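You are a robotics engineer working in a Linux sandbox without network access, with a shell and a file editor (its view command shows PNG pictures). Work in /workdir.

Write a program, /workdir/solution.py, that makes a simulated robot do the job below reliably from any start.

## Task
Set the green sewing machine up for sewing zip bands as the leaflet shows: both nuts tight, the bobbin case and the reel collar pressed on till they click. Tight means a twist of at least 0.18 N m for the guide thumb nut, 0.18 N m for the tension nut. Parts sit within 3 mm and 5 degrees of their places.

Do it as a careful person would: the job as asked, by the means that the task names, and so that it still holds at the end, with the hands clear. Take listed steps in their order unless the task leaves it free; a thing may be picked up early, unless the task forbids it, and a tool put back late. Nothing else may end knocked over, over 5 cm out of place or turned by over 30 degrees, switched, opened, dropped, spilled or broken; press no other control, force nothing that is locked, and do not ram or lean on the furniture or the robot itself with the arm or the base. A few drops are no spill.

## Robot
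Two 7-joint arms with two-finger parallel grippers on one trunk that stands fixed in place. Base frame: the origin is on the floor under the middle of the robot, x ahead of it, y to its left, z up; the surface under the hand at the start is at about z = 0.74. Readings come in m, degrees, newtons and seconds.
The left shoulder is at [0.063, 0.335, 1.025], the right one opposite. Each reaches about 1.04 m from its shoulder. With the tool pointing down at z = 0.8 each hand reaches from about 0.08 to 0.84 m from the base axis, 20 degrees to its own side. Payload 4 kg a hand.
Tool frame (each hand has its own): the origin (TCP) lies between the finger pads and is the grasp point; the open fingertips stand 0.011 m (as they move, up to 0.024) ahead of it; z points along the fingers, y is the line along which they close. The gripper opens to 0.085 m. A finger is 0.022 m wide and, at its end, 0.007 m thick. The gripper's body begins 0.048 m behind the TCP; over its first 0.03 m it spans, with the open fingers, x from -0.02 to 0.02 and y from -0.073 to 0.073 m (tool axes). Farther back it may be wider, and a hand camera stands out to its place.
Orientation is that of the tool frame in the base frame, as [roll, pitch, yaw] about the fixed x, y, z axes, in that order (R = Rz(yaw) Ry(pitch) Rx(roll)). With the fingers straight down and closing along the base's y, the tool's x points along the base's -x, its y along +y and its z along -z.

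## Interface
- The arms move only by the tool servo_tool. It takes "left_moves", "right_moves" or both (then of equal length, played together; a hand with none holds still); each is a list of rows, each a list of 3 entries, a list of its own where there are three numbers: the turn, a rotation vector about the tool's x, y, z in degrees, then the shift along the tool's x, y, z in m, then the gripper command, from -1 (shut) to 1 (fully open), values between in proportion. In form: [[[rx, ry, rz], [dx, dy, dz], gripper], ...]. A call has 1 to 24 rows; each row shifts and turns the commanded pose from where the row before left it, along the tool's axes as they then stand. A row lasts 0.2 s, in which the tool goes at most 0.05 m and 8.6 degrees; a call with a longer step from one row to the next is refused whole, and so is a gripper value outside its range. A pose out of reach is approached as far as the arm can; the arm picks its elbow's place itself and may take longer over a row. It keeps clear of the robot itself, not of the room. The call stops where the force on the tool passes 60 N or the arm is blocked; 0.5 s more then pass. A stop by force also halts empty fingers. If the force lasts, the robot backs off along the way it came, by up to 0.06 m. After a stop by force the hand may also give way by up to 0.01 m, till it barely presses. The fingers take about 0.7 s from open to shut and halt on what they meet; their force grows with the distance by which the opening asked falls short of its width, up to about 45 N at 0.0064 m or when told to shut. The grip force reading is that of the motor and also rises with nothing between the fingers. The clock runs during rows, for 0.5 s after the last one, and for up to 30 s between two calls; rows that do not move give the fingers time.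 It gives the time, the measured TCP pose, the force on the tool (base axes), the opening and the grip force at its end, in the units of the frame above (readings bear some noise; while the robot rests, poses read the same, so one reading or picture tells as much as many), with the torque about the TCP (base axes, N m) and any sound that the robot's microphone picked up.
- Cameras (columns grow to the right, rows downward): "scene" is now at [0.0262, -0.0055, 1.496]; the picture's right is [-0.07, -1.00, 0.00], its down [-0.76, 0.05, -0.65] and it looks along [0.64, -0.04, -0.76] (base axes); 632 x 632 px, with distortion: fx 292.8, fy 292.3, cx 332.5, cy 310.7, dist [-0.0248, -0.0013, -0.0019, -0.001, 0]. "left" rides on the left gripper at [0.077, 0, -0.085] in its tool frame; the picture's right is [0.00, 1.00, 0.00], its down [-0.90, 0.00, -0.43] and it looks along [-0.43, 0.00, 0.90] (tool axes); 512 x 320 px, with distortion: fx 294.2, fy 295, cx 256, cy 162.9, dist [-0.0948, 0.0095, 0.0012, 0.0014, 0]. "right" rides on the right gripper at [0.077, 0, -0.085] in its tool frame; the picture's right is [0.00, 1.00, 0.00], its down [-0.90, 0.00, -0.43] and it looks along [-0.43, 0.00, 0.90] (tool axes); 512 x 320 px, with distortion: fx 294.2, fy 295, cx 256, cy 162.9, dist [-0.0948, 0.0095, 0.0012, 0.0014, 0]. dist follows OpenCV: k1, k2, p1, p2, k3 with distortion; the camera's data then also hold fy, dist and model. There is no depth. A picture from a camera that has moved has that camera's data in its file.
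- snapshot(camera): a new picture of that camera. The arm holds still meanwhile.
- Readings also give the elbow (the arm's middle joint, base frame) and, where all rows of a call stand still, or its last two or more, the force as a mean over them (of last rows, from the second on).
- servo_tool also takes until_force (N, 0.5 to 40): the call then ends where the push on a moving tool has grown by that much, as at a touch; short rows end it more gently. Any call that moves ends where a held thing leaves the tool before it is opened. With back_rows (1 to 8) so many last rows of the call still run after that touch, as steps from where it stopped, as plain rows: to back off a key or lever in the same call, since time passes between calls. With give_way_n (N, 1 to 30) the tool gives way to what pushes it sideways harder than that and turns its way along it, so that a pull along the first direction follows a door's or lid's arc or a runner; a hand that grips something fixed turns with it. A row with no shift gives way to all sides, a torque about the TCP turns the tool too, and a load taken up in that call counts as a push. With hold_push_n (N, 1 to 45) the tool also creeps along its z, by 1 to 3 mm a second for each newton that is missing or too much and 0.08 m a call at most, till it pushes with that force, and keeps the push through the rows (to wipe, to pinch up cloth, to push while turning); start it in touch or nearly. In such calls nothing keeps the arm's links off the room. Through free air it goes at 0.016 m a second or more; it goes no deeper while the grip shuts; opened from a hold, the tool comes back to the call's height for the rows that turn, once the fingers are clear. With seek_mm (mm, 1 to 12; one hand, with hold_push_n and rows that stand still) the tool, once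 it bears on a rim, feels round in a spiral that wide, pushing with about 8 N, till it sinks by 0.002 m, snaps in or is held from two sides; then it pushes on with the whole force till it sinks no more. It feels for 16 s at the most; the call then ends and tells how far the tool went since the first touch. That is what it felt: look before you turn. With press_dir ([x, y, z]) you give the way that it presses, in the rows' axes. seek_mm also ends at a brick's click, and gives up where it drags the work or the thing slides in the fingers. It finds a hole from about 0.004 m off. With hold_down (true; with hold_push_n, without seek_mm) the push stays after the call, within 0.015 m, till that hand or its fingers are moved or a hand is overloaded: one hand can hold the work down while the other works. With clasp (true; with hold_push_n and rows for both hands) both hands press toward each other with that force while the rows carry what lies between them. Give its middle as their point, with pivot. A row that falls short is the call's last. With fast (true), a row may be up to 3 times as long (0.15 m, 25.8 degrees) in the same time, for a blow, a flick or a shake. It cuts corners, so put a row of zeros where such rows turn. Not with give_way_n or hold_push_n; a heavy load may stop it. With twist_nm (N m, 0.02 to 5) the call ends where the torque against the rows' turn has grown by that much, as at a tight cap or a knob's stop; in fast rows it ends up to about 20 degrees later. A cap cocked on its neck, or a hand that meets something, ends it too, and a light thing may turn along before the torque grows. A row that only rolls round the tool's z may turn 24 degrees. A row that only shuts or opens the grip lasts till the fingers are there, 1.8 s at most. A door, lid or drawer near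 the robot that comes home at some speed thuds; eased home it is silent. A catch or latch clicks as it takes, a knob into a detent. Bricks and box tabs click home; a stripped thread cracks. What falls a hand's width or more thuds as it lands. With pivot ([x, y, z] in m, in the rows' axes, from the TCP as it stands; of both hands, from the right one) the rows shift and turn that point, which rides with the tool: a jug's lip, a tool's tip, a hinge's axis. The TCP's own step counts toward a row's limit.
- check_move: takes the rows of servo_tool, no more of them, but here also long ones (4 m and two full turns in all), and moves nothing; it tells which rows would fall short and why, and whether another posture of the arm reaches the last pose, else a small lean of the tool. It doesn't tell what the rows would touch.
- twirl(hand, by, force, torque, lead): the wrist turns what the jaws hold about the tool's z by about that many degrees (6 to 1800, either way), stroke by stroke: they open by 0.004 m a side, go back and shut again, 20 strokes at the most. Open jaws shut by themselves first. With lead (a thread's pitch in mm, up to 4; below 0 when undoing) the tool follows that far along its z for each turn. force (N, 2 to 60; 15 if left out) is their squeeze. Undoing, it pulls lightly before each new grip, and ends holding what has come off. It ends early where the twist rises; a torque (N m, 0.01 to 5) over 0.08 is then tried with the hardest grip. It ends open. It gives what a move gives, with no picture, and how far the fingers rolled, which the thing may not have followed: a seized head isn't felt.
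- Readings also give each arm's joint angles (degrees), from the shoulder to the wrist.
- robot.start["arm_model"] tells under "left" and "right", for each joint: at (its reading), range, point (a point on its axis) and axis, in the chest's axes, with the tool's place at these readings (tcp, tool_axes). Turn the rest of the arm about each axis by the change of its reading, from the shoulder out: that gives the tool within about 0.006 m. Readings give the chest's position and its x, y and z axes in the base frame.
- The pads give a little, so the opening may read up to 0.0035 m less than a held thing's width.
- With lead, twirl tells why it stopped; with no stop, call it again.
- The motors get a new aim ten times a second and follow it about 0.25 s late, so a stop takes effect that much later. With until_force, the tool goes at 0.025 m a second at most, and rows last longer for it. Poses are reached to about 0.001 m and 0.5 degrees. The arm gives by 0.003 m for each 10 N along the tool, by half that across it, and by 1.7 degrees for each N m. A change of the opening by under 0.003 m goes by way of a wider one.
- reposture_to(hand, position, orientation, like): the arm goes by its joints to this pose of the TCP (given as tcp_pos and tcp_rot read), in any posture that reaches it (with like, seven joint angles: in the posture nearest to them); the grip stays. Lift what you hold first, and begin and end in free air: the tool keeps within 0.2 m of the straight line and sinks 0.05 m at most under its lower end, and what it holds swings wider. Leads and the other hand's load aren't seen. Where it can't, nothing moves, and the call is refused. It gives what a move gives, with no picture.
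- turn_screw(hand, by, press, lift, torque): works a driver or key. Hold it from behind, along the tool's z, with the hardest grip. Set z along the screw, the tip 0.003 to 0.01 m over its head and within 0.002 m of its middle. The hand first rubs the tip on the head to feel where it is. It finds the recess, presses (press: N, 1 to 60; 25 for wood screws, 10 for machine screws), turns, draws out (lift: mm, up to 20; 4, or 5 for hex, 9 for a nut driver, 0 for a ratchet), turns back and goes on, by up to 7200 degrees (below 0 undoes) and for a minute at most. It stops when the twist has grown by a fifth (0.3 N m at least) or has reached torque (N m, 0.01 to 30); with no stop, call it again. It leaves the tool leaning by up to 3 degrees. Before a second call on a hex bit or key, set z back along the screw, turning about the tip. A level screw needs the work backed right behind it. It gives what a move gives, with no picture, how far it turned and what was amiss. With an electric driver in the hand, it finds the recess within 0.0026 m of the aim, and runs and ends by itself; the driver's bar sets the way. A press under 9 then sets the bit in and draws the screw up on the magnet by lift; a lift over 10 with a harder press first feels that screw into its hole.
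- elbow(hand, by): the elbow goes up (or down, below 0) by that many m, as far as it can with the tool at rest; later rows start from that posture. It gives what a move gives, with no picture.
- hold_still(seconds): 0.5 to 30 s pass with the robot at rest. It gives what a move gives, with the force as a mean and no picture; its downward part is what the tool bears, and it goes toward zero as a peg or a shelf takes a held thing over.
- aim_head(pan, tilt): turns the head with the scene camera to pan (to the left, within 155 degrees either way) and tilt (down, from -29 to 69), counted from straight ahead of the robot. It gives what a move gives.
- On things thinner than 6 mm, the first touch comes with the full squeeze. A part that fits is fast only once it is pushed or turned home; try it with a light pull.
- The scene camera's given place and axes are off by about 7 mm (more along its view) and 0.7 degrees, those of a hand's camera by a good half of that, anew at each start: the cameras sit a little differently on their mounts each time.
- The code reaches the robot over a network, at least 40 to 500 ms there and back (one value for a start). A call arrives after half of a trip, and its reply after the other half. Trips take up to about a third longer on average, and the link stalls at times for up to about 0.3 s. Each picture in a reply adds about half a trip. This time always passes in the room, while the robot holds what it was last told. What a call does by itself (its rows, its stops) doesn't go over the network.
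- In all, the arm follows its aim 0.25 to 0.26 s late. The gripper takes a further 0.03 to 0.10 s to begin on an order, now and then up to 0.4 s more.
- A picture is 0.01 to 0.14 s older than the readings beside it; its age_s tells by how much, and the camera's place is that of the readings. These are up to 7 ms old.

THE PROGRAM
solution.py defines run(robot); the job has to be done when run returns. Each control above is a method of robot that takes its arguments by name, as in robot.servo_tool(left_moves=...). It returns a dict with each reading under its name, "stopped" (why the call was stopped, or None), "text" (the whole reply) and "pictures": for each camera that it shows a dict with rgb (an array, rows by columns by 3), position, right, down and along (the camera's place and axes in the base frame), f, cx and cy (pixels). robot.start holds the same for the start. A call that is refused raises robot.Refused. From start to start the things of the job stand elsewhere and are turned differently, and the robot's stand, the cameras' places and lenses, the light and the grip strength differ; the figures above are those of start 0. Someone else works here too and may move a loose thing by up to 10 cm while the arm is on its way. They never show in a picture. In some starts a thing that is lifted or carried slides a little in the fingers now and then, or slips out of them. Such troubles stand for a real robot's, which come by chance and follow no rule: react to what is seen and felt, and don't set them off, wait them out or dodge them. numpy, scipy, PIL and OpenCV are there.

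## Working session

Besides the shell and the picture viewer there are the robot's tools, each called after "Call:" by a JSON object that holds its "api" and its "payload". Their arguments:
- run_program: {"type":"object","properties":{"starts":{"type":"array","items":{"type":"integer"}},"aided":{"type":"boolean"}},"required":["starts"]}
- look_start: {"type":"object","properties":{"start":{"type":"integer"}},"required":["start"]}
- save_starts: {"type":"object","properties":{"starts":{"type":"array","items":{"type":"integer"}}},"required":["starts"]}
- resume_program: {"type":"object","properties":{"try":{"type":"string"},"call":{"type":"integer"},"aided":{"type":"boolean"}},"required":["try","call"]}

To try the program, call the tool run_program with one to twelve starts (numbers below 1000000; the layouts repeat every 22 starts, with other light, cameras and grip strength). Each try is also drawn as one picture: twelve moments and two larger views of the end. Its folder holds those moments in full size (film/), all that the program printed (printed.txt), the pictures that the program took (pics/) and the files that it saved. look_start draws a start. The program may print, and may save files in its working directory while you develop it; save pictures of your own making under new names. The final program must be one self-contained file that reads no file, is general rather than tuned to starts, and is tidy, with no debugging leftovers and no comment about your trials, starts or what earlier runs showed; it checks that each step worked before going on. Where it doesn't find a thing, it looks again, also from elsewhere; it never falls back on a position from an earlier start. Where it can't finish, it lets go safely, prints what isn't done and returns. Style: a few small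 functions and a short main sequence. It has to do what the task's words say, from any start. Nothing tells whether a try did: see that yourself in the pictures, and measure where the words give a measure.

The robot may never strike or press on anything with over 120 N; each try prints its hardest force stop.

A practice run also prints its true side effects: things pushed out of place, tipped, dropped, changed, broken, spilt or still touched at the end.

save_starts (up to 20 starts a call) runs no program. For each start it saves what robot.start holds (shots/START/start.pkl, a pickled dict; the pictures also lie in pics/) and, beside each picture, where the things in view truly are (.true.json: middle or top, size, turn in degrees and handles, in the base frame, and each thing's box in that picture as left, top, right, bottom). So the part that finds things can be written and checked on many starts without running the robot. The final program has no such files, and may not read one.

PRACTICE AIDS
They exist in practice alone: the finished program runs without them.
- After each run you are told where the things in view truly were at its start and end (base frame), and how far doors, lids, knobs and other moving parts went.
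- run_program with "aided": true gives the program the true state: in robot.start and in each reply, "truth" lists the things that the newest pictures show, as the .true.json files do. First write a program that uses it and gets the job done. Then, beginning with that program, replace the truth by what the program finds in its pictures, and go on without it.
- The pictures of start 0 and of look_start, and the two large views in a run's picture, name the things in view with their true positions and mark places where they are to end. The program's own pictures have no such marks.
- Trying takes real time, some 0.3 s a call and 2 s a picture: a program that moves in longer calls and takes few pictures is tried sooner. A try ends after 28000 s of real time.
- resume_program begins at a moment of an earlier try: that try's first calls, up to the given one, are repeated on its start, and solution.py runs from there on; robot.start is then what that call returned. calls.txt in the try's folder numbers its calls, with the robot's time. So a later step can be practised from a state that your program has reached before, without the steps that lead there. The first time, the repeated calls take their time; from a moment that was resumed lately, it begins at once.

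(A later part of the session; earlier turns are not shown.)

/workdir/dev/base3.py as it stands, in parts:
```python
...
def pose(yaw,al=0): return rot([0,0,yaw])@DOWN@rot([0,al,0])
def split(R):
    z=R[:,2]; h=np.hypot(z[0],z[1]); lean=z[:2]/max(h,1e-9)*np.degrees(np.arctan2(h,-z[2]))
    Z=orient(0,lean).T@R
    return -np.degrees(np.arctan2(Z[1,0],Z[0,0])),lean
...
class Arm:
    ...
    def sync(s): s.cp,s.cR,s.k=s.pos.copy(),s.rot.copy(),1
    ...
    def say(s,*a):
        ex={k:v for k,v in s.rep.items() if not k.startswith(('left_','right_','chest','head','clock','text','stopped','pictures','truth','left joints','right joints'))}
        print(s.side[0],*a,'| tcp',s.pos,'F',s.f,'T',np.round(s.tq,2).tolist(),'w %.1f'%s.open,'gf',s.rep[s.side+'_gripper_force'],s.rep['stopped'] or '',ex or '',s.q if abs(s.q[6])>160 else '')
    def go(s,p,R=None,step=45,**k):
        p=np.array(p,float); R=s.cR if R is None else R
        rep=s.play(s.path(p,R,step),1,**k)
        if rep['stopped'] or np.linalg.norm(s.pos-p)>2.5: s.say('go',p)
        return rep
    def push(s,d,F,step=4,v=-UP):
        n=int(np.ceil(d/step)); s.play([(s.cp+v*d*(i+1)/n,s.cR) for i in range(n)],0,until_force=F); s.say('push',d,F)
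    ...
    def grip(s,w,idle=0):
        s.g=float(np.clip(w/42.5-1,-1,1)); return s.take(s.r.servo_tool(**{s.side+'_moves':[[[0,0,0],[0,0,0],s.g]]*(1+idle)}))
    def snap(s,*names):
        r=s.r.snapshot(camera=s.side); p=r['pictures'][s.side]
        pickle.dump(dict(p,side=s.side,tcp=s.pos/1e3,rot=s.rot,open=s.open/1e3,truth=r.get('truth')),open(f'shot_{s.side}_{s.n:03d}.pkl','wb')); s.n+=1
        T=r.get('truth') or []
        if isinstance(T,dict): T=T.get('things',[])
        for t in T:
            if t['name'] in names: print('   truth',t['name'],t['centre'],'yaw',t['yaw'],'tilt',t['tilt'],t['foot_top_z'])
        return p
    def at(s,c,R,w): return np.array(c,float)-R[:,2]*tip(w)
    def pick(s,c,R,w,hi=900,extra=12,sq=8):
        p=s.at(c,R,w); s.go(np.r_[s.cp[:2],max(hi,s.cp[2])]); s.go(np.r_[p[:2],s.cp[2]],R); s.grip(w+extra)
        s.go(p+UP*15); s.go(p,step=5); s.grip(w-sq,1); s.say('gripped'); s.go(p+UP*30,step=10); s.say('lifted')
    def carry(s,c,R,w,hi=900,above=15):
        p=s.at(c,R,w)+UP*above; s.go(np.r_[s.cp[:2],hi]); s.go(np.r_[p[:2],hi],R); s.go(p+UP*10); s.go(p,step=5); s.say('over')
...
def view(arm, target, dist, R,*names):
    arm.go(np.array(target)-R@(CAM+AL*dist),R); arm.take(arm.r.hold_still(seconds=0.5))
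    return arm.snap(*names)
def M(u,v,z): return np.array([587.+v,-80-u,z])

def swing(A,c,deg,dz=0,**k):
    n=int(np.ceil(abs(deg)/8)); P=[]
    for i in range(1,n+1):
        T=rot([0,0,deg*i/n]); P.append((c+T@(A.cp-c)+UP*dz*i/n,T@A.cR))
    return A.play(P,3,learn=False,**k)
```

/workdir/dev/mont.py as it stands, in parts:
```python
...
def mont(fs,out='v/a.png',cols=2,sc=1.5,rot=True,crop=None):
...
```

Call:
{"api": "resume_program", "payload": {"try": "015_start0", "call": 217, "aided": true}}

```text
start 0: the program ran to its end; ended at 431 s after 31 calls; force stops 1, the hardest at 60 N; side effects: zm guide nut is still touched; picture: runs/016_start0/film.png
truly, at the start (base frame, m): large bobbin middle [0.466, 0.312, 0.761], turned -93.0 degrees; bay cover plate middle [0.629, 0.423, 0.747], turned -84.0 degrees; zip guide middle [0.826, -0.108, 0.747], turned -148.0 degrees; tension disc middle [0.512, -0.429, 0.759], turned -104.0 degrees; tension disc middle [0.496, -0.495, 0.759], turned -104.0 degrees; tension spring middle [0.524, 0.368, 0.749], turned 91.0 degrees; cone dish middle [0.647, -0.468, 0.761], turned -104.0 degrees; small thread cone middle [0.791, -0.473, 0.791], turned 84.0 degrees; zip reel middle [0.73, 0.063, 0.755], turned -177.0 degrees; bobbin case middle [0.472, 0.14, 0.746], turned -14.0 degrees; guide thumb nut middle [0.527, -0.29, 0.758], turned 103.0 degrees; tension nut middle [0.453, 0.086, 0.748], turned 75.0 degrees; reel collar middle [0.546, 0.22, 0.754], turned -20.0 degrees
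truly, at the end (base frame, m): bay cover plate middle [0.592, 0.048, 0.78], turned -90.0 degrees; zip guide middle [0.528, -0.046, 0.783], turned -90.0 degrees; tension disc middle [0.512, -0.429, 0.759], turned -104.0 degrees; tension disc middle [0.496, -0.495, 0.759], turned -104.0 degrees; tension spring middle [0.524, 0.368, 0.749], turned 91.0 degrees; cone dish middle [0.647, -0.468, 0.761], turned -104.0 degrees; small thread cone middle [0.791, -0.473, 0.791], turned 84.0 degrees; zip reel middle [0.73, 0.063, 0.755], turned -177.0 degrees; guide thumb nut middle [0.527, -0.084, 0.793], turned 146.0 degrees; tension nut middle [0.453, 0.086, 0.748], turned 75.0 degrees; reel collar middle [0.546, 0.22, 0.754], turned -20.0 degrees; parts block middle [0.534, 0.275, 0.748], turned -93.0 degrees; parts block middle [0.572, -0.48, 0.748], turned -104.0 degrees; scrap tray middle [0.567, 0.57, 0.752], turned -90.0 degrees
. ]))
   truth guide thumb nut [0.527, -0.084, 0.793] yaw -176.0 tilt 0 [0.785, 0.801]
r tight 0 -3.1 | tcp [524.3 -83.5 813.3] F [-1.6 -6.7  0.2] T [-0.19, 0.05, 0.0] w 25.5 gf 44.2   
   truth guide thumb nut [0.527, -0.084, 0.793] yaw -175.0 tilt 0 [0.785, 0.801]
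r tight 1 -6.4 | tcp [524.3 -83.3 813.3] F [ 0.3 -7.9 -0.3] T [-0.11, 0.0, -0.03] w 25.5 gf 44.0   
r tight 2 -9.1 | tcp [524.1 -83.1 813.2] F [-1.7 -7.3  0.5] T [-0.14, 0.07, 0.0] w 25.5 gf 44.0   
r tight 3 -11.9 | tcp [524.2 -83.  813.2] F [-1.  -8.2  0. ] T [-0.15, 0.05, 0.04] w 25.5 gf 43.6   
   truth guide thumb nut [0.527, -0.084, 0.793] yaw 177.0 tilt 0 [0.785, 0.801]
r tight 4 -14.9 | tcp [524.2 -82.9 813.2] F [-1.3 -6.8  0.6] T [-0.16, 0.05, 0.01] w 25.5 gf 44.1   
r tight 5 -17.9 | tcp [524.2 -82.7 813.2] F [-1.  -6.7 -0.2] T [-0.17, 0.07, 0.0] w 25.5 gf 43.6   
r tight 6 -20.9 | tcp [524.3 -82.6 813.2] F [-0.3 -6.1 -2.4] T [-0.15, 0.02, -0.01] w 25.5 gf 43.5   
   truth guide thumb nut [0.527, -0.084, 0.793] yaw 168.0 tilt 0 [0.785, 0.801]
r tight 7 -24.1 | tcp [524.6 -82.3 813. ] F [-3.3 -8.2  1.9] T [0.04, -0.01, -0.02] w 25.5 gf 43.1   
r tight 8 -26.9 | tcp [524.5 -82.1 813. ] F [-3.1 -6.3  0.8] T [-0.19, 0.11, -0.02] w 25.5 gf 43.3   
r tight 9 -30.0 | tcp [524.7 -82.1 813. ] F [-3.7 -6.5  2.1] T [-0.33, 0.15, -0.05] w 25.5 gf 43.7   
   truth guide thumb nut [0.527, -0.084, 0.793] yaw 160.0 tilt 0 [0.785, 0.801]
r tight 10 -32.8 | tcp [524.8 -81.8 813.1] F [-2.8 -6.6 -1.1] T [-0.15, 0.02, -0.07] w 25.5 gf 43.6   
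r tight 11 -35.8 | tcp [524.9 -81.9 813.1] F [-3.5 -5.4  1.3] T [-0.31, 0.09, -0.03] w 25.1 gf 42.8   
r tight 12 -38.9 | tcp [524.9 -81.6 813.3] F [-4.6 -9.   2.5] T [0.11, -0.03, -0.07] w 25.1 gf 42.7   
   truth guide thumb nut [0.527, -0.084, 0.793] yaw 153.0 tilt 0 [0.785, 0.801]
r tight 13 -41.7 | tcp [525.  -81.6 813.3] F [-3.6 -6.2  1.4] T [-0.13, 0.06, -0.02] w 25.1 gf 43.2   
r tight 14 -44.5 | tcp [525.1 -81.5 813.3] F [-3.5 -6.4  0. ] T [-0.03, -0.04, -0.04] w 25.1 gf 42.8   
r tight 15 -47.3 | tcp [524.8 -81.4 813.2] F [-3.6 -5.  -1.9] T [-0.09, -0.05, 0.02] w 25.1 gf 43.4   
   truth guide thumb nut [0.527, -0.084, 0.793] yaw 147.0 tilt 0 [0.785, 0.801]
r tight 16 -49.9 | tcp [523.9 -80.5 813. ] F [-0.3 -0.8  0.2] T [-0.01, 0.03, -0.04] w 25.1 gf 42.6 stopped in row 4 (right hand): the force on the tool passed its limit at 60 N (the readings are from after the stop); the commanded pose is now the measured one {'stops so far': '1, the hardest at 60 N'}
```

```bash
cd /workdir; cut -c1-230 runs/016_start0/printed.txt | head -50
```

```text
r go [522.1 -84.  814.2] | tcp [521.5 -81.4 814.1] F [ 0.   0.9 -0.7] T [0.0, 0.02, 0.01] w 32.7 gf 0.0   
r turned 0 | tcp [523.  -79.3 813.8] F [ 1.3 -0.2  0. ] T [0.05, -0.04, -0.02] w 25.7 gf 43.7 stopped in row 9 (right hand): the torque grew by the amount asked; the commanded pose is now the measured one  
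ue: [0.05, -0.04, -0.02]
right_opening: 0.0257
right_gripper_force: 43.7
right_joint angles: [23.5, 45.0, -19.9, 90.2, 34.6, 50.9, 69.0]
right_elbow: [0.3328, -0.2177, 1.325]
right joints allow a turn about the tool's z of: [320.0, -120.0]
chest position: [-0.0001, -0.0002, 1.0249]
chest axes: [[1.0, 0.0, 0.0001], [0.0, 1.0, 0.0001], [-0.0001, -0.0001, 1.0]]
head pan, tilt: [-3.8, 49.8]
stopped in row 9 (right hand): the torque grew by the amount asked; the commanded pose is now the measured one
(np.float64(-50.02457275357557), array([ 8.4, -9. ]))
   truth guide thumb nut [0.527, -0.084, 0.793] yaw -176.0 tilt 0 [0.785, 0.801]
r tight 0 -3.1 | tcp [524.3 -83.5 813.3] F [-1.6 -6.7  0.2] T [-0.19, 0.05, 0.0] w 25.5 gf 44.2   
   truth guide thumb nut [0.527, -0.084, 0.793] yaw -175.0 tilt 0 [0.785, 0.801]
r tight 1 -6.4 | tcp [524.3 -83.3 813.3] F [ 0.3 -7.9 -0.3] T [-0.11, 0.0, -0.03] w 25.5 gf 44.0   
r tight 2 -9.1 | tcp [524.1 -83.1 813.2] F [-1.7 -7.3  0.5] T [-0.14, 0.07, 0.0] w 25.5 gf 44.0   
r tight 3 -11.9 | tcp [524.2 -83.  813.2] F [-1.  -8.2  0. ] T [-0.15, 0.05, 0.04] w 25.5 gf 43.6   
   truth guide thumb nut [0.527, -0.084, 0.793] yaw 177.0 tilt 0 [0.785, 0.801]
r tight 4 -14.9 | tcp [524.2 -82.9 813.2] F [-1.3 -6.8  0.6] T [-0.16, 0.05, 0.01] w 25.5 gf 44.1   
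r tight 5 -17.9 | tcp [524.2 -82.7 813.2] F [-1.  -6.7 -0.2] T [-0.17, 0.07, 0.0] w 25.5 gf 43.6   
r tight 6 -20.9 | tcp [524.3 -82.6 813.2] F [-0.3 -6.1 -2.4] T [-0.15, 0.02, -0.01] w 25.5 gf 43.5   
   truth guide thumb nut [0.527, -0.084, 0.793] yaw 168.0 tilt 0 [0.785, 0.801]
r tight 7 -24.1 | tcp [524.6 -82.3 813. ] F [-3.3 -8.2  1.9] T [0.04, -0.01, -0.02] w 25.5 gf 43.1   
r tight 8 -26.9 | tcp [524.5 -82.1 813. ] F [-3.1 -6.3  0.8] T [-0.19, 0.11, -0.02] w 25.5 gf 43.3   
r tight 9 -30.0 | tcp [524.7 -82.1 813. ] F [-3.7 -6.5  2.1] T [-0.33, 0.15, -0.05] w 25.5 gf 43.7   
   truth guide thumb nut [0.527, -0.084, 0.793] yaw 160.0 tilt 0 [0.785, 0.801]
r tight 10 -32.8 | tcp [524.8 -81.8 813.1] F [-2.8 -6.6 -1.1] T [-0.15, 0.02, -0.07] w 25.5 gf 43.6   
r tight 11 -35.8 | tcp [524.9 -81.9 813.1] F [-3.5 -5.4  1.3] T [-0.31, 0.09, -0.03] w 25.1 gf 42.8   
r tight 12 -38.9 | tcp [524.9 -81.6 813.3] F [-4.6 -9.   2.5] T [0.11, -0.03, -0.07] w 25.1 gf 42.7   
   truth guide thumb nut [0.527, -0.084, 0.793] yaw 153.0 tilt 0 [0.785, 0.801]
r tight 13 -41.7 | tcp [525.  -81.6 813.3] F [-3.6 -6.2  1.4] T [-0.13, 0.06, -0.02] w 25.1 gf 43.2   
r tight 14 -44.5 | tcp [525.1 -81.5 813.3] F [-3.5 -6.4  0. ] T [-0.03, -0.04, -0.04] w 25.1 gf 42.8   
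r tight 15 -47.3 | tcp [524.8 -81.4 813.2] F [-3.6 -5.  -1.9] T [-0.09, -0.05, 0.02] w 25.1 gf 43.4   
   truth guide thumb nut [0.527, -0.084, 0.793] yaw 147.0 tilt 0 [0.785, 0.801]
r tight 16 -49.9 | tcp [523.9 -80.5 813. ] F [-0.3 -0.8  0.2] T [-0.01, 0.03, -0.04] w 25.1 gf 42.6 stopped in row 4 (right hand): the force on the tool passed its limit at 60 N (the readings are from after the stop); the commande
```

```bash
cd /workdir; cat dev/base3.py > solution.py; cat >> solution.py <<'EOF'
def run(robot):
    L,A=Arm(robot,'left'),Arm(robot,'right')
    n='guide thumb nut'
    c=M(4,-60,0); A.grip(33,2); A.sync()
    for i in range(3): A.go(A.at(M(4,-60,786+4),pose(0,-12),26),pose(0,-12))
    A.grip(23,1); A.say('grip')
    for i in range(60):
        r=swing(A,c,-52,dz=-0.12,twist_nm=0.12)
        A.say('turned',i)
        if r['stopped']: break
        A.grip(33)
        if i%6==0: A.snap(n)
        swing(A,c,52); A.grip(23,1)
    print(split(A.rot))
    A.snap(n)
EOF
```

```text
(no output)
```

Call:
{"api": "resume_program", "payload": {"try": "015_start0", "call": 217, "aided": true}}

```text
start 0: the program ran to its end; ended at 403 s after 7 calls; force stops 0; side effects: zm guide nut is still touched; picture: runs/017_start0/film.png
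truly, at the start (base frame, m): large bobbin middle [0.466, 0.312, 0.761], turned -93.0 degrees; bay cover plate middle [0.629, 0.423, 0.747], turned -84.0 degrees; zip guide middle [0.826, -0.108, 0.747], turned -148.0 degrees; tension disc middle [0.512, -0.429, 0.759], turned -104.0 degrees; tension disc middle [0.496, -0.495, 0.759], turned -104.0 degrees; tension spring middle [0.524, 0.368, 0.749], turned 91.0 degrees; cone dish middle [0.647, -0.468, 0.761], turned -104.0 degrees; small thread cone middle [0.791, -0.473, 0.791], turned 84.0 degrees; zip reel middle [0.73, 0.063, 0.755], turned -177.0 degrees; bobbin case middle [0.472, 0.14, 0.746], turned -14.0 degrees; guide thumb nut middle [0.527, -0.29, 0.758], turned 103.0 degrees; tension nut middle [0.453, 0.086, 0.748], turned 75.0 degrees; reel collar middle [0.546, 0.22, 0.754], turned -20.0 degrees
truly, at the end (base frame, m): bay cover plate middle [0.592, 0.048, 0.78], turned -90.0 degrees; zip guide middle [0.528, -0.046, 0.783], turned -90.0 degrees; tension disc middle [0.512, -0.429, 0.759], turned -104.0 degrees; tension disc middle [0.496, -0.495, 0.759], turned -104.0 degrees; tension spring middle [0.524, 0.368, 0.749], turned 91.0 degrees; cone dish middle [0.647, -0.468, 0.761], turned -104.0 degrees; small thread cone middle [0.791, -0.473, 0.791], turned 84.0 degrees; zip reel middle [0.73, 0.063, 0.755], turned -177.0 degrees; guide thumb nut middle [0.527, -0.084, 0.793], turned -170.0 degrees; tension nut middle [0.453, 0.086, 0.748], turned 75.0 degrees; reel collar middle [0.546, 0.22, 0.754], turned -20.0 degrees; parts block middle [0.534, 0.275, 0.748], turned -93.0 degrees; parts block middle [0.572, -0.48, 0.748], turned -104.0 degrees; scrap tray middle [0.567, 0.57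, 0.752], turned -90.0 degrees
r grip | tcp [522.2 -83.9 813.3] F [-0.8  1.9  0.3] T [0.05, 0.01, 0.02] w 25.9 gf 13.2   
r turned 0 | tcp [523.1 -79.2 813.1] F [-1.3  2.  -0.4] T [0.03, -0.03, -0.08] w 25.9 gf 12.2 stopped in row 9 (right hand): the torque grew by the amount asked; the commanded pose is now the measured one  
(np.float64(-49.5788026544606), array([ 8. , -9.1]))
   truth guide thumb nut [0.527, -0.084, 0.793] yaw -170.0 tilt 0 [0.785, 0.801]
```

```bash
cd /workdir; cut -c1-150 runs/017_start0/printed.txt | head -30
```

```text
r grip | tcp [522.2 -83.9 813.3] F [-0.8  1.9  0.3] T [0.05, 0.01, 0.02] w 25.9 gf 13.2   
r turned 0 | tcp [523.1 -79.2 813.1] F [-1.3  2.  -0.4] T [0.03, -0.03, -0.08] w 25.9 gf 12.2 stopped in row 9 (right hand): the torque grew by the am
(np.float64(-49.5788026544606), array([ 8. , -9.1]))
   truth guide thumb nut [0.527, -0.084, 0.793] yaw -170.0 tilt 0 [0.785, 0.801]
```

```bash
cd /workdir; sed -i "s/return A.play(P,3,learn=False,\*\*k)/return A.play(P,0,learn=False,**k)/" dev/base3.py solution.py
```

```text
(no output)
```

Call:
{"api": "resume_program", "payload": {"try": "015_start0", "call": 217, "aided": true}}

```text
start 0: the program ran to its end; ended at 403 s after 7 calls; force stops 0; side effects: zm guide nut is still touched; picture: runs/018_start0/film.png
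truly, at the start (base frame, m): large bobbin middle [0.466, 0.312, 0.761], turned -93.0 degrees; bay cover plate middle [0.629, 0.423, 0.747], turned -84.0 degrees; zip guide middle [0.826, -0.108, 0.747], turned -148.0 degrees; tension disc middle [0.512, -0.429, 0.759], turned -104.0 degrees; tension disc middle [0.496, -0.495, 0.759], turned -104.0 degrees; tension spring middle [0.524, 0.368, 0.749], turned 91.0 degrees; cone dish middle [0.647, -0.468, 0.761], turned -104.0 degrees; small thread cone middle [0.791, -0.473, 0.791], turned 84.0 degrees; zip reel middle [0.73, 0.063, 0.755], turned -177.0 degrees; bobbin case middle [0.472, 0.14, 0.746], turned -14.0 degrees; guide thumb nut middle [0.527, -0.29, 0.758], turned 103.0 degrees; tension nut middle [0.453, 0.086, 0.748], turned 75.0 degrees; reel collar middle [0.546, 0.22, 0.754], turned -20.0 degrees
truly, at the end (base frame, m): bay cover plate middle [0.592, 0.048, 0.78], turned -90.0 degrees; zip guide middle [0.528, -0.046, 0.783], turned -90.0 degrees; tension disc middle [0.512, -0.429, 0.759], turned -104.0 degrees; tension disc middle [0.496, -0.495, 0.759], turned -104.0 degrees; tension spring middle [0.524, 0.368, 0.749], turned 91.0 degrees; cone dish middle [0.647, -0.468, 0.761], turned -104.0 degrees; small thread cone middle [0.791, -0.473, 0.791], turned 84.0 degrees; zip reel middle [0.73, 0.063, 0.755], turned -177.0 degrees; guide thumb nut middle [0.527, -0.084, 0.793], turned -170.0 degrees; tension nut middle [0.453, 0.086, 0.748], turned 75.0 degrees; reel collar middle [0.546, 0.22, 0.754], turned -20.0 degrees; parts block middle [0.534, 0.275, 0.748], turned -93.0 degrees; parts block middle [0.572, -0.48, 0.748], turned -104.0 degrees; scrap tray middle [0.567, 0.57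, 0.752], turned -90.0 degrees
r grip | tcp [522.2 -83.9 813.3] F [-0.8  1.9  0.3] T [0.05, 0.01, 0.02] w 25.9 gf 13.2   
r turned 0 | tcp [523.  -78.9 813. ] F [-1.6  1.   0.2] T [0.04, -0.02, -0.03] w 25.9 gf 13.8 stopped in row 7 (right hand): the torque grew by the amount asked; the commanded pose is now the measured one  
(np.float64(-49.5788026544606), array([ 8. , -9.1]))
   truth guide thumb nut [0.527, -0.084, 0.793] yaw -170.0 tilt 0 [0.785, 0.801]
```

```bash
cd /workdir; cut -c1-150 runs/018_start0/printed.txt | head -50
```

```text
r grip | tcp [522.2 -83.9 813.3] F [-0.8  1.9  0.3] T [0.05, 0.01, 0.02] w 25.9 gf 13.2   
r turned 0 | tcp [523.  -78.9 813. ] F [-1.6  1.   0.2] T [0.04, -0.02, -0.03] w 25.9 gf 13.8 stopped in row 7 (right hand): the torque grew by the am
(np.float64(-49.5788026544606), array([ 8. , -9.1]))
   truth guide thumb nut [0.527, -0.084, 0.793] yaw -170.0 tilt 0 [0.785, 0.801]
```

```bash
cd /workdir; cat dev/base3.py > solution.py; cat >> solution.py <<'EOF'
def run(robot):
    L,A=Arm(robot,'left'),Arm(robot,'right')
    n='guide thumb nut'
    c=M(4,-60,0); A.grip(33,2); A.sync()
    for i in range(3): A.go(A.at(M(4,-60,786+4),pose(0,-12),26),pose(0,-12))
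    swing(A,c,-42); A.say('free',split(A.rot)[0])
    for i in range(5): swing(A,c,-3); A.say('free',split(A.rot)[0])
    swing(A,c,57)
    for k in range(5):
        A.grip(20,1); A.say('grip')
        for i in range(6):
            r=swing(A,c,-7); A.say('turned',k,round(split(A.rot)[0]))
        A.grip(33); A.snap(n)
        swing(A,c,42)
EOF
```

```text
(no output)
```

Call:
{"api": "resume_program", "payload": {"try": "015_start0", "call": 217, "aided": true}}

```text
start 0: the program ran to its end; ended at 456 s after 61 calls; force stops 0; side effects: none; picture: runs/019_start0/film.png
truly, at the start (base frame, m): large bobbin middle [0.466, 0.312, 0.761], turned -93.0 degrees; bay cover plate middle [0.629, 0.423, 0.747], turned -84.0 degrees; zip guide middle [0.826, -0.108, 0.747], turned -148.0 degrees; tension disc middle [0.512, -0.429, 0.759], turned -104.0 degrees; tension disc middle [0.496, -0.495, 0.759], turned -104.0 degrees; tension spring middle [0.524, 0.368, 0.749], turned 91.0 degrees; cone dish middle [0.647, -0.468, 0.761], turned -104.0 degrees; small thread cone middle [0.791, -0.473, 0.791], turned 84.0 degrees; zip reel middle [0.73, 0.063, 0.755], turned -177.0 degrees; bobbin case middle [0.472, 0.14, 0.746], turned -14.0 degrees; guide thumb nut middle [0.527, -0.29, 0.758], turned 103.0 degrees; tension nut middle [0.453, 0.086, 0.748], turned 75.0 degrees; reel collar middle [0.546, 0.22, 0.754], turned -20.0 degrees
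truly, at the end (base frame, m): bay cover plate middle [0.592, 0.048, 0.78], turned -90.0 degrees; zip guide middle [0.528, -0.046, 0.783], turned -90.0 degrees; tension disc middle [0.512, -0.429, 0.759], turned -104.0 degrees; tension disc middle [0.496, -0.495, 0.759], turned -104.0 degrees; tension spring middle [0.524, 0.368, 0.749], turned 91.0 degrees; cone dish middle [0.647, -0.468, 0.761], turned -104.0 degrees; small thread cone middle [0.791, -0.473, 0.791], turned 84.0 degrees; zip reel middle [0.73, 0.063, 0.755], turned -177.0 degrees; guide thumb nut middle [0.527, -0.084, 0.793], turned 26.0 degrees; tension nut middle [0.453, 0.086, 0.748], turned 75.0 degrees; reel collar middle [0.546, 0.22, 0.754], turned -20.0 degrees; parts block middle [0.534, 0.275, 0.748], turned -93.0 degrees; parts block middle [0.572, -0.48, 0.748], turned -104.0 degrees; scrap tray middle [0.567, 0.57, 0.752], turned -90.0 degrees
 -0.01, -0.02] w 25.3 gf 26.5   
r turned 1 -41 | tcp [524.5 -81.4 814. ] F [-0.7 -2.4  0.8] T [0.03, -0.05, 0.0] w 25.3 gf 25.8   
   truth guide thumb nut [0.527, -0.084, 0.793] yaw 152.0 tilt 0 [0.785, 0.801]
r grip | tcp [522.9 -83.7 813.8] F [0.  2.4 0.1] T [0.11, -0.01, 0.03] w 26.4 gf 33.9   
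r turned 2 -6 | tcp [522.9 -83.2 813.8] F [0.4 1.1 0.1] T [-0.02, -0.01, 0.01] w 26.4 gf 33.7   
r turned 2 -13 | tcp [523.2 -82.9 813.7] F [ 1.3  3.4 -0.4] T [-0.06, 0.01, 0.02] w 26.4 gf 34.1   
r turned 2 -20 | tcp [523.2 -82.1 813.8] F [ 0.2  2.3 -0.1] T [-0.01, 0.06, 0.01] w 26.4 gf 34.2   
r turned 2 -27 | tcp [523.4 -81.7 813.8] F [0.  3.3 1.4] T [-0.04, 0.07, 0.02] w 26.4 gf 33.6   
r turned 2 -34 | tcp [523.6 -81.2 813.7] F [-0.2  3.1  0.7] T [-0.06, 0.06, 0.05] w 26.4 gf 34.0   
r turned 2 -41 | tcp [524.  -80.8 813.6] F [1.4 3.9 2.1] T [-0.07, 0.09, 0.0] w 26.4 gf 34.1   
   truth guide thumb nut [0.527, -0.084, 0.793] yaw 111.0 tilt 0 [0.785, 0.801]
r grip | tcp [521.8 -83.6 814.5] F [0.3 2.6 0.6] T [-0.04, 0.01, 0.06] w 25.4 gf 26.3   
r turned 3 -6 | tcp [522.  -82.9 814.7] F [-1.9  2.   0.5] T [0.03, -0.01, 0.05] w 25.4 gf 26.4   
r turned 3 -13 | tcp [522.2 -82.3 814.6] F [-0.8  1.1  2.7] T [-0.07, 0.01, 0.03] w 25.4 gf 26.0   
r turned 3 -20 | tcp [522.4 -81.6 814.6] F [-2.7  0.5  2.5] T [0.06, 0.02, 0.03] w 25.4 gf 25.8   
r turned 3 -27 | tcp [522.6 -81.2 814.6] F [-2.1  1.7  0.8] T [0.03, 0.05, -0.01] w 25.4 gf 25.6   
r turned 3 -34 | tcp [522.9 -80.5 814.6] F [-0.1 -0.3  1.7] T [-0.05, 0.01, 0.0] w 25.4 gf 26.1   
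r turned 3 -41 | tcp [523.3 -80.1 814.6] F [-2.7 -0.6  1.9] T [0.03, -0.06, -0.02] w 25.4 gf 26.2   
   truth guide thumb nut [0.527, -0.084, 0.793] yaw 68.0 tilt 0 [0.785, 0.801]
r grip | tcp [523.1 -83.5 813.4] F [ 0.8  0.6 -0.1] T [0.0, 0.0, 0.0] w 26.2 gf 26.3   
r turned 4 -6 | tcp [523.2 -83.1 813.4] F [-0.5  1.7  0.3] T [0.0, 0.0, 0.03] w 26.2 gf 27.4   
r turned 4 -13 | tcp [523.5 -82.5 813.5] F [-0.5 -1.7  0.8] T [-0.01, 0.01, 0.01] w 26.2 gf 26.6   
r turned 4 -20 | tcp [523.6 -82.1 813.4] F [-0.7 -1.8 -0.1] T [0.01, -0.01, 0.0] w 26.2 gf 27.7   
r turned 4 -27 | tcp [523.8 -81.6 813.4] F [ 0.4 -3.3  1.7] T [0.11, -0.05, 0.0] w 26.2 gf 26.6   
r turned 4 -33 | tcp [524.1 -81.2 813.4] F [ 0.  -3.4  0.4] T [0.02, -0.04, -0.02] w 26.2 gf 27.1   
r turned 4 -41 | tcp [524.1 -81.  813.4] F [-0.6 -3.1  0.4] T [0.07, -0.05, -0.05] w 25.3 gf 26.8   
   truth guide thumb nut [0.527, -0.084, 0.793] yaw 26.0 tilt 0 [0.785, 0.801]
```

```bash
cd /workdir; cut -c1-150 runs/019_start0/printed.txt | head -26
```

```text
r free -42.189577796273596 | tcp [523.  -80.3 813.5] F [-0.3  0.4  0.3] T [-0.09, -0.01, 0.0] w 32.7 gf 0.1   
r free -44.90000000000002 | tcp [523.8 -81.1 812.9] F [0.6 0.1 0.7] T [0.0, 0.02, -0.03] w 32.7 gf 0.1   
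r free -47.98957779627359 | tcp [524.1 -80.6 813. ] F [-0.6  0.4 -0.9] T [0.03, -0.05, 0.04] w 32.7 gf 0.0   
r free -50.27862614443497 | tcp [522.8 -78.8 813.5] F [-3.4  1.  -0.5] T [-0.07, -0.24, 0.24] w 32.7 gf 0.1   
r free -52.87791977229002 | tcp [520.9 -77.2 813.6] F [-5.3  2.1 -1. ] T [-0.27, -0.38, 0.38] w 32.7 gf 0.0   
r free -55.35583941169855 | tcp [519.2 -74.9 813.5] F [-9.8  4.  -1.7] T [-0.32, -0.66, 0.64] w 32.7 gf 0.1   
r grip | tcp [522.6 -83.8 814.8] F [0.2 0.7 0.5] T [-0.04, -0.02, 0.01] w 26.1 gf 27.4   
r turned 0 -7 | tcp [522.6 -83.3 814.8] F [0.7 1.  1.8] T [-0.03, -0.01, -0.01] w 26.1 gf 27.2   
r turned 0 -14 | tcp [522.6 -82.8 814.6] F [-0.8  0.1  0.7] T [0.03, 0.0, 0.04] w 26.1 gf 26.9   
r turned 0 -21 | tcp [522.8 -82.3 814.6] F [-1.8 -1.1  2.7] T [0.03, 0.0, 0.01] w 26.1 gf 27.2   
r turned 0 -28 | tcp [522.9 -81.8 814.6] F [0.8 2.7 0.6] T [-0.07, 0.02, 0.03] w 26.1 gf 27.7   
r turned 0 -35 | tcp [523.2 -81.3 814.6] F [ 1.2  0.2 -0.1] T [0.01, -0.01, 0.01] w 26.1 gf 27.3   
r turned 0 -42 | tcp [523.6 -80.7 814.6] F [0.9 0.9 0.1] T [0.03, -0.02, 0.0] w 26.1 gf 27.3   
   truth guide thumb nut [0.527, -0.084, 0.793] yaw -167.0 tilt 0 [0.785, 0.801]
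r grip | tcp [523.5 -83.7 813.9] F [0.6 0.5 0.5] T [-0.01, 0.01, 0.0] w 25.3 gf 26.3   
r turned 1 -7 | tcp [523.5 -83.3 814. ] F [ 1.4  2.7 -0.2] T [0.01, 0.0, -0.01] w 25.3 gf 26.5   
r turned 1 -13 | tcp [523.5 -82.8 814. ] F [1.8 0.2 0.7] T [0.12, -0.04, 0.02] w 25.3 gf 26.0   
r turned 1 -21 | tcp [523.7 -82.6 813.9] F [ 0.7  3.4 -0.2] T [0.09, -0.01, 0.05] w 25.3 gf 26.4   
r turned 1 -27 | tcp [523.8 -82.1 813.9] F [ 0.8  1.2 -0.6] T [0.01, -0.05, 0.01] w 25.3 gf 26.0   
r turned 1 -34 | tcp [524.2 -81.7 814. ] F [-0.9 -1.   1.2] T [-0.01, -0.01, -0.02] w 25.3 gf 26.5   
r turned 1 -41 | tcp [524.5 -81.4 814. ] F [-0.7 -2.4  0.8] T [0.03, -0.05, 0.0] w 25.3 gf 25.8   
   truth guide thumb nut [0.527, -0.084, 0.793] yaw 152.0 tilt 0 [0.785, 0.801]
r grip | tcp [522.9 -83.7 813.8] F [0.  2.4 0.1] T [0.11, -0.01, 0.03] w 26.4 gf 33.9   
r turned 2 -6 | tcp [522.9 -83.2 813.8] F [0.4 1.1 0.1] T [-0.02, -0.01, 0.01] w 26.4 gf 33.7   
r turned 2 -13 | tcp [523.2 -82.9 813.7] F [ 1.3  3.4 -0.4] T [-0.06, 0.01, 0.02] w 26.4 gf 34.1   
r turned 2 -20 | tcp [523.2 -82.1 813.8] F [ 0.2  2.3 -0.1] T [-0.01, 0.06, 0.01] w 26.4 gf 34.2   
```

```bash
cd /workdir
cat dev/base3.py > solution.py; cat >> solution.py <<'EOF'
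def run(robot):
    A,Rr=Arm(robot,'left'),Arm(robot,'right')
    n='guide thumb nut'
    c=M(4,-60,0); Rr.go(Rr.cp+[0,0,30]); Rr.go([430,-100,880]); Rr.go([400,-300,1000],pose(-60)); Rr.go([350,-450,1100],pose(-90))
    A.go([400,100,950],pose(50,-18)); A.grip(33); A.go([450,-60,850]); A.go(A.at(M(4,-60,815),A.cR,26))
    for i in range(3): A.go(A.at(M(4,-60,789),pose(50,-18),26),pose(50,-18))
    A.grip(22,1); A.say('grip'); print(A.q)
    for i in range(60):
        r=swing(A,c,-68,dz=-0.06,twist_nm=0.1)
        if i%5==0 or r['stopped']: A.say('turned',i,round(split(A.rot)[0]),A.q[6])
        if r['stopped']: break
        A.grip(33)
        if i%5==0: A.snap(n)
        swing(A,c,68); A.grip(22,1)
    A.snap(n); A.grip(33); swing(A,c,50-split(A.cR)[0]); A.grip(16,1)
    for i in range(20):
        swing(A,c,-3); A.say('tight',i,round(split(A.rot)[0],1))
        if i%5==0: A.snap(n)
EOF
```

```text
(no output)
```

Call:
{"api": "resume_program", "payload": {"try": "019_start0", "call": 278, "aided": true}}

```text
start 0: the program ran to its end; ended at 662 s after 130 calls; force stops 0; side effects: zm guide nut is still touched; picture: runs/020_start0/film.png
truly, at the start (base frame, m): large bobbin middle [0.466, 0.312, 0.761], turned -93.0 degrees; bay cover plate middle [0.629, 0.423, 0.747], turned -84.0 degrees; zip guide middle [0.826, -0.108, 0.747], turned -148.0 degrees; tension disc middle [0.512, -0.429, 0.759], turned -104.0 degrees; tension disc middle [0.496, -0.495, 0.759], turned -104.0 degrees; tension spring middle [0.524, 0.368, 0.749], turned 91.0 degrees; cone dish middle [0.647, -0.468, 0.761], turned -104.0 degrees; small thread cone middle [0.791, -0.473, 0.791], turned 84.0 degrees; zip reel middle [0.73, 0.063, 0.755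], turned -177.0 degrees; bobbin case middle [0.472, 0.14, 0.746], turned -14.0 degrees; guide thumb nut middle [0.527, -0.29, 0.758], turned 103.0 degrees; tension nut middle [0.453, 0.086, 0.748], turned 75.0 degrees; reel collar middle [0.546, 0.22, 0.754], turned -20.0 degrees
truly, at the end (base frame, m): bay cover plate middle [0.592, 0.048, 0.78], turned -90.0 degrees; zip guide middle [0.528, -0.046, 0.783], turned -90.0 degrees; tension disc middle [0.512, -0.429, 0.759], turned -104.0 degrees; tension disc middle [0.496, -0.495, 0.759], turned -104.0 degrees; tension spring middle [0.524, 0.368, 0.749], turned 91.0 degrees; cone dish middle [0.647, -0.468, 0.761], turned -104.0 degrees; small thread cone middle [0.791, -0.473, 0.791], turned 84.0 degrees; zip reel middle [0.73, 0.063, 0.755], turned -177.0 degrees; guide thumb nut middle [0.527, -0.084, 0.789], turned -22.0 degrees; tension nut middle [0.453, 0.086, 0.748], turned 75.0 degrees; reel collar middle [0.546, 0.22, 0.754], turned -20.0 degrees; parts block middle [0.534, 0.275, 0.748], turned -93.0 degrees; parts block middle [0.572, -0.48, 0.748], turned -104.0 degrees
8 (left hand): the torque grew by the amount asked; the commanded pose is now the measured one  
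   truth guide thumb nut [0.527, -0.084, 0.789] yaw 8.0 tilt 0 [0.781, 0.797]
l tight 0 47.3 | tcp [521.9 -89.3 810.6] F [-1.1 -0.3  0.4] T [0.08, 0.09, 0.09] w 25.1 gf 36.9   
   truth guide thumb nut [0.527, -0.084, 0.789] yaw 5.0 tilt 0 [0.781, 0.797]
l tight 1 44.5 | tcp [521.7 -89.1 810.6] F [-0.3 -0.7 -0.2] T [0.06, -0.01, 0.15] w 25.1 gf 37.6   
l tight 2 41.4 | tcp [521.4 -88.8 810.6] F [-3.9  3.2  3. ] T [-0.12, -0.04, 0.22] w 25.1 gf 37.6   
l tight 3 38.4 | tcp [521.1 -88.5 810.6] F [-3.7  4.1  1.2] T [-0.11, -0.12, 0.22] w 25.1 gf 36.5   
l tight 4 35.4 | tcp [520.9 -88.2 810.6] F [-3.5  1.2 -1. ] T [-0.15, -0.12, 0.17] w 25.1 gf 37.7   
l tight 5 32.5 | tcp [520.7 -87.7 810.7] F [-2.7  2.9 -0.9] T [-0.19, -0.07, 0.23] w 25.1 gf 37.6   
   truth guide thumb nut [0.527, -0.084, 0.789] yaw -9.0 tilt 0 [0.781, 0.797]
l tight 6 29.6 | tcp [520.5 -87.4 810.6] F [-0.6  1.   1.4] T [-0.15, -0.05, 0.39] w 25.1 gf 38.0   
l tight 7 26.5 | tcp [520.4 -87.2 810.5] F [-0.1 -1.  -0.6] T [0.06, 0.03, 0.37] w 25.5 gf 36.9   
l tight 8 23.6 | tcp [520.3 -86.8 810.5] F [-1.  -0.2  0.8] T [0.03, -0.04, 0.42] w 25.5 gf 37.1   
l tight 9 20.5 | tcp [520.1 -86.5 810.6] F [ 0.   0.4 -0.2] T [0.12, -0.02, 0.47] w 25.5 gf 38.0   
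l tight 10 17.2 | tcp [520.3 -86.  810.5] F [-0.9  0.6  0.5] T [-0.25, -0.03, 0.24] w 25.5 gf 38.1   
   truth guide thumb nut [0.527, -0.084, 0.789] yaw -20.0 tilt 0 [0.781, 0.797]
l tight 11 14.5 | tcp [520.4 -85.5 810.2] F [-1.5  2.6  0.1] T [-0.12, 0.0, 0.3] w 25.9 gf 38.4   
l tight 12 11.3 | tcp [520.  -85.2 810.2] F [0.2 1.1 0.3] T [-0.13, -0.09, 0.23] w 25.9 gf 39.2   
l tight 13 7.9 | tcp [520.1 -85.  810.4] F [ 0.6  0.2 -0.4] T [-0.07, 0.0, 0.28] w 25.9 gf 39.5   
l tight 14 5.1 | tcp [520.4 -84.6 810.5] F [-0.9  0.8 -0.8] T [0.08, 0.05, 0.22] w 25.9 gf 39.0   
l tight 15 1.9 | tcp [520.4 -84.1 810.5] F [ 0.5 -0.3 -3.6] T [-0.07, -0.03, 0.13] w 25.3 gf 38.5   
   truth guide thumb nut [0.527, -0.084, 0.789] yaw -21.0 tilt 0 [0.781, 0.797]
l tight 16 -1.2 | tcp [520.5 -83.7 810.6] F [ 0.1  0.2 -3.5] T [-0.08, -0.03, 0.01] w 25.3 gf 37.7   
l tight 17 -4.1 | tcp [521.1 -83.6 810.9] F [ 2.8  0.1 -2.3] T [-0.13, 0.03, 0.17] w 25.1 gf 36.8   
l tight 18 -7.0 | tcp [520.6 -83.2 811. ] F [ 1.4 -0.8 -1.3] T [-0.09, 0.01, 0.25] w 25.1 gf 36.7   
l tight 19 -10.0 | tcp [520.2 -82.4 811. ] F [ 2.2 -2.  -3.3] T [-0.18, 0.06, 0.36] w 25.1 gf 37.1
```

```bash
cd /workdir; cut -c1-190 runs/020_start0/printed.txt | head -26
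```

```text
r go [ 350. -450. 1100.] | tcp [ 351.2 -451.6 1098.5] F [-0.5  0.6  0.8] T [0.01, -0.02, 0.01] w 32.6 gf 0.1   
l grip | tcp [522.4 -89.6 811.4] F [-1.9  2.7  0.7] T [-0.02, -0.05, -0.04] w 25.7 gf 21.5   
[ 43.9  59.3 -16.7  58.6  33.9  71.5  63.4]
l turned 0 -18 113.5 | tcp [520.  -81.6 811.1] F [ 1.3 -0.6 -0.6] T [0.01, -0.03, -0.04] w 25.7 gf 21.1   
   truth guide thumb nut [0.527, -0.084, 0.793] yaw -41.0 tilt 0 [0.785, 0.801]
l turned 5 -18 114.6 | tcp [519.9 -81.5 809.6] F [ 0.8 -1.7 -1.5] T [-0.12, 0.01, 0.0] w 26.1 gf 21.5   
   truth guide thumb nut [0.527, -0.084, 0.792] yaw -20.0 tilt 0 [0.784, 0.8]
l turned 10 -18 115.3 | tcp [519.5 -81.3 810. ] F [ 0.2 -2.2 -1.6] T [-0.03, 0.01, 0.0] w 25.5 gf 17.1   
   truth guide thumb nut [0.527, -0.084, 0.791] yaw 1.0 tilt 0 [0.783, 0.799]
l turned 15 -18 116.2 | tcp [520.7 -81.7 810.8] F [ 2.1 -2.5  0.8] T [0.0, -0.01, -0.05] w 25.1 gf 16.3   
   truth guide thumb nut [0.527, -0.084, 0.79] yaw 25.0 tilt 0 [0.782, 0.798]
l turned 20 -18 117.2 | tcp [520.3 -81.6 810.5] F [-2.3  2.   0.5] T [0.02, 0.03, 0.01] w 26.1 gf 21.6   
   truth guide thumb nut [0.527, -0.084, 0.789] yaw 48.0 tilt 0 [0.781, 0.797]
l turned 21 4 97.6 | tcp [519.5 -84.5 810.3] F [-1.3 -0.1  0.3] T [0.13, 0.01, -0.08] w 26.3 gf 21.2 stopped in row 8 (left hand): the torque grew by the amount asked; the commanded pose is 
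   truth guide thumb nut [0.527, -0.084, 0.789] yaw 8.0 tilt 0 [0.781, 0.797]
l tight 0 47.3 | tcp [521.9 -89.3 810.6] F [-1.1 -0.3  0.4] T [0.08, 0.09, 0.09] w 25.1 gf 36.9   
   truth guide thumb nut [0.527, -0.084, 0.789] yaw 5.0 tilt 0 [0.781, 0.797]
l tight 1 44.5 | tcp [521.7 -89.1 810.6] F [-0.3 -0.7 -0.2] T [0.06, -0.01, 0.15] w 25.1 gf 37.6   
l tight 2 41.4 | tcp [521.4 -88.8 810.6] F [-3.9  3.2  3. ] T [-0.12, -0.04, 0.22] w 25.1 gf 37.6   
l tight 3 38.4 | tcp [521.1 -88.5 810.6] F [-3.7  4.1  1.2] T [-0.11, -0.12, 0.22] w 25.1 gf 36.5   
l tight 4 35.4 | tcp [520.9 -88.2 810.6] F [-3.5  1.2 -1. ] T [-0.15, -0.12, 0.17] w 25.1 gf 37.7   
l tight 5 32.5 | tcp [520.7 -87.7 810.7] F [-2.7  2.9 -0.9] T [-0.19, -0.07, 0.23] w 25.1 gf 37.6   
   truth guide thumb nut [0.527, -0.084, 0.789] yaw -9.0 tilt 0 [0.781, 0.797]
l tight 6 29.6 | tcp [520.5 -87.4 810.6] F [-0.6  1.   1.4] T [-0.15, -0.05, 0.39] w 25.1 gf 38.0   
l tight 7 26.5 | tcp [520.4 -87.2 810.5] F [-0.1 -1.  -0.6] T [0.06, 0.03, 0.37] w 25.5 gf 36.9   
l tight 8 23.6 | tcp [520.3 -86.8 810.5] F [-1.  -0.2  0.8] T [0.03, -0.04, 0.42] w 25.5 gf 37.1   
```

```bash
cd /workdir
python -c "
from dev.mont import *
fs=sorted(glob.glob('runs/00[46]_start0/pics/*_left.png'))
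print(len(fs))
mont(fs[:24],'v/a.png',cols=6,sc=.5)"
```

```text
29
```

View /workdir/v/a.png

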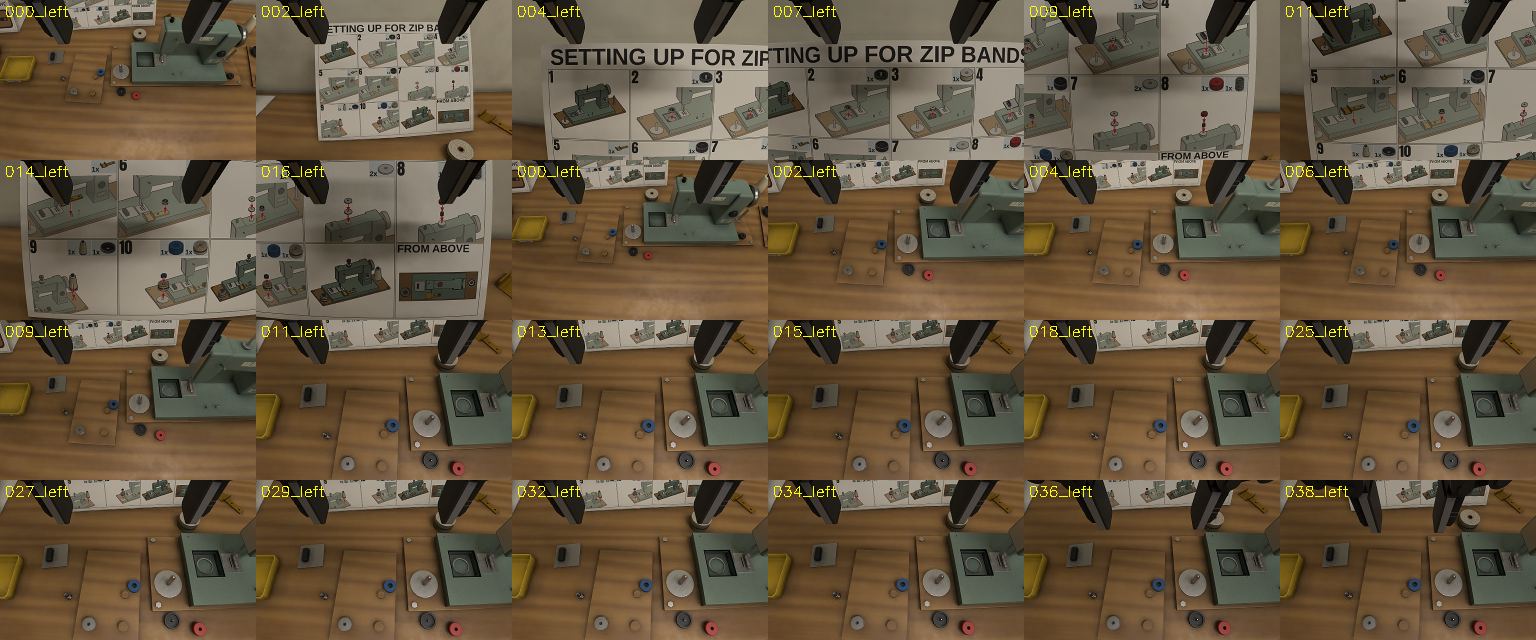

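```bash
cd /workdir; python -c "
from dev.mont import *
mont(['runs/004_start0/pics/009_left.png','runs/004_start0/pics/016_left.png'],'v/b.png',cols=2,sc=2.5,crop=(40,0,400,220))"
cat dev/base3.py > solution.py; cat >> solution.py <<'EOF'
def run(robot):
    L,A=Arm(robot,'left'),Arm(robot,'right')
    L.grip(34,2); L.sync(); L.go(L.cp+[-10,0,40]); L.go([420,0,900]); L.go([350,450,1100],pose(90)); L.grip(85)
    n='tension disc'; A.grip(85)
    view(A,[504,-460,760],140,pose(180,24),n)
    view(A,[504,-460,760],130,pose(100,-25),n)
    for i,c in enumerate(([512,-429,755],[496,-495,755])):
        A.pick(c,pose(256,0),32,hi=860); A.snap(n)
        A.go([450,-350,1060],pose(180,0))
        A.carry(M(5,15,994-1),pose(180,0),32,hi=1040,above=4); A.snap(n)
        A.push(60,3,step=4); A.snap(n); A.grip(42); A.go(A.cp+UP*70); A.snap(n); A.go([450,-350,1060])
    n='cone dish'; A.grip(85)
    view(A,[647,-468,760],130,pose(180,24),n)
    view(A,[647,-468,760],130,pose(300,-20),n)
    A.pick([647,-468,759],pose(90,-15),58,hi=880); A.snap(n)
    A.carry(M(222,20,828+3),pose(90,-15),58,hi=870,above=4); A.snap(n)
    A.push(85,3,step=5); A.snap(n); A.grip(70); A.go(A.cp-A.cR[:,2]*90); A.snap(n)
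    n='small thread cone'; A.grip(85); A.go([600,-450,950])
    view(A,[791,-473,790],200,pose(340,-25),n)
    view(A,[791,-473,840],130,pose(180,30),n)
EOF
```

```text
(no output)
```

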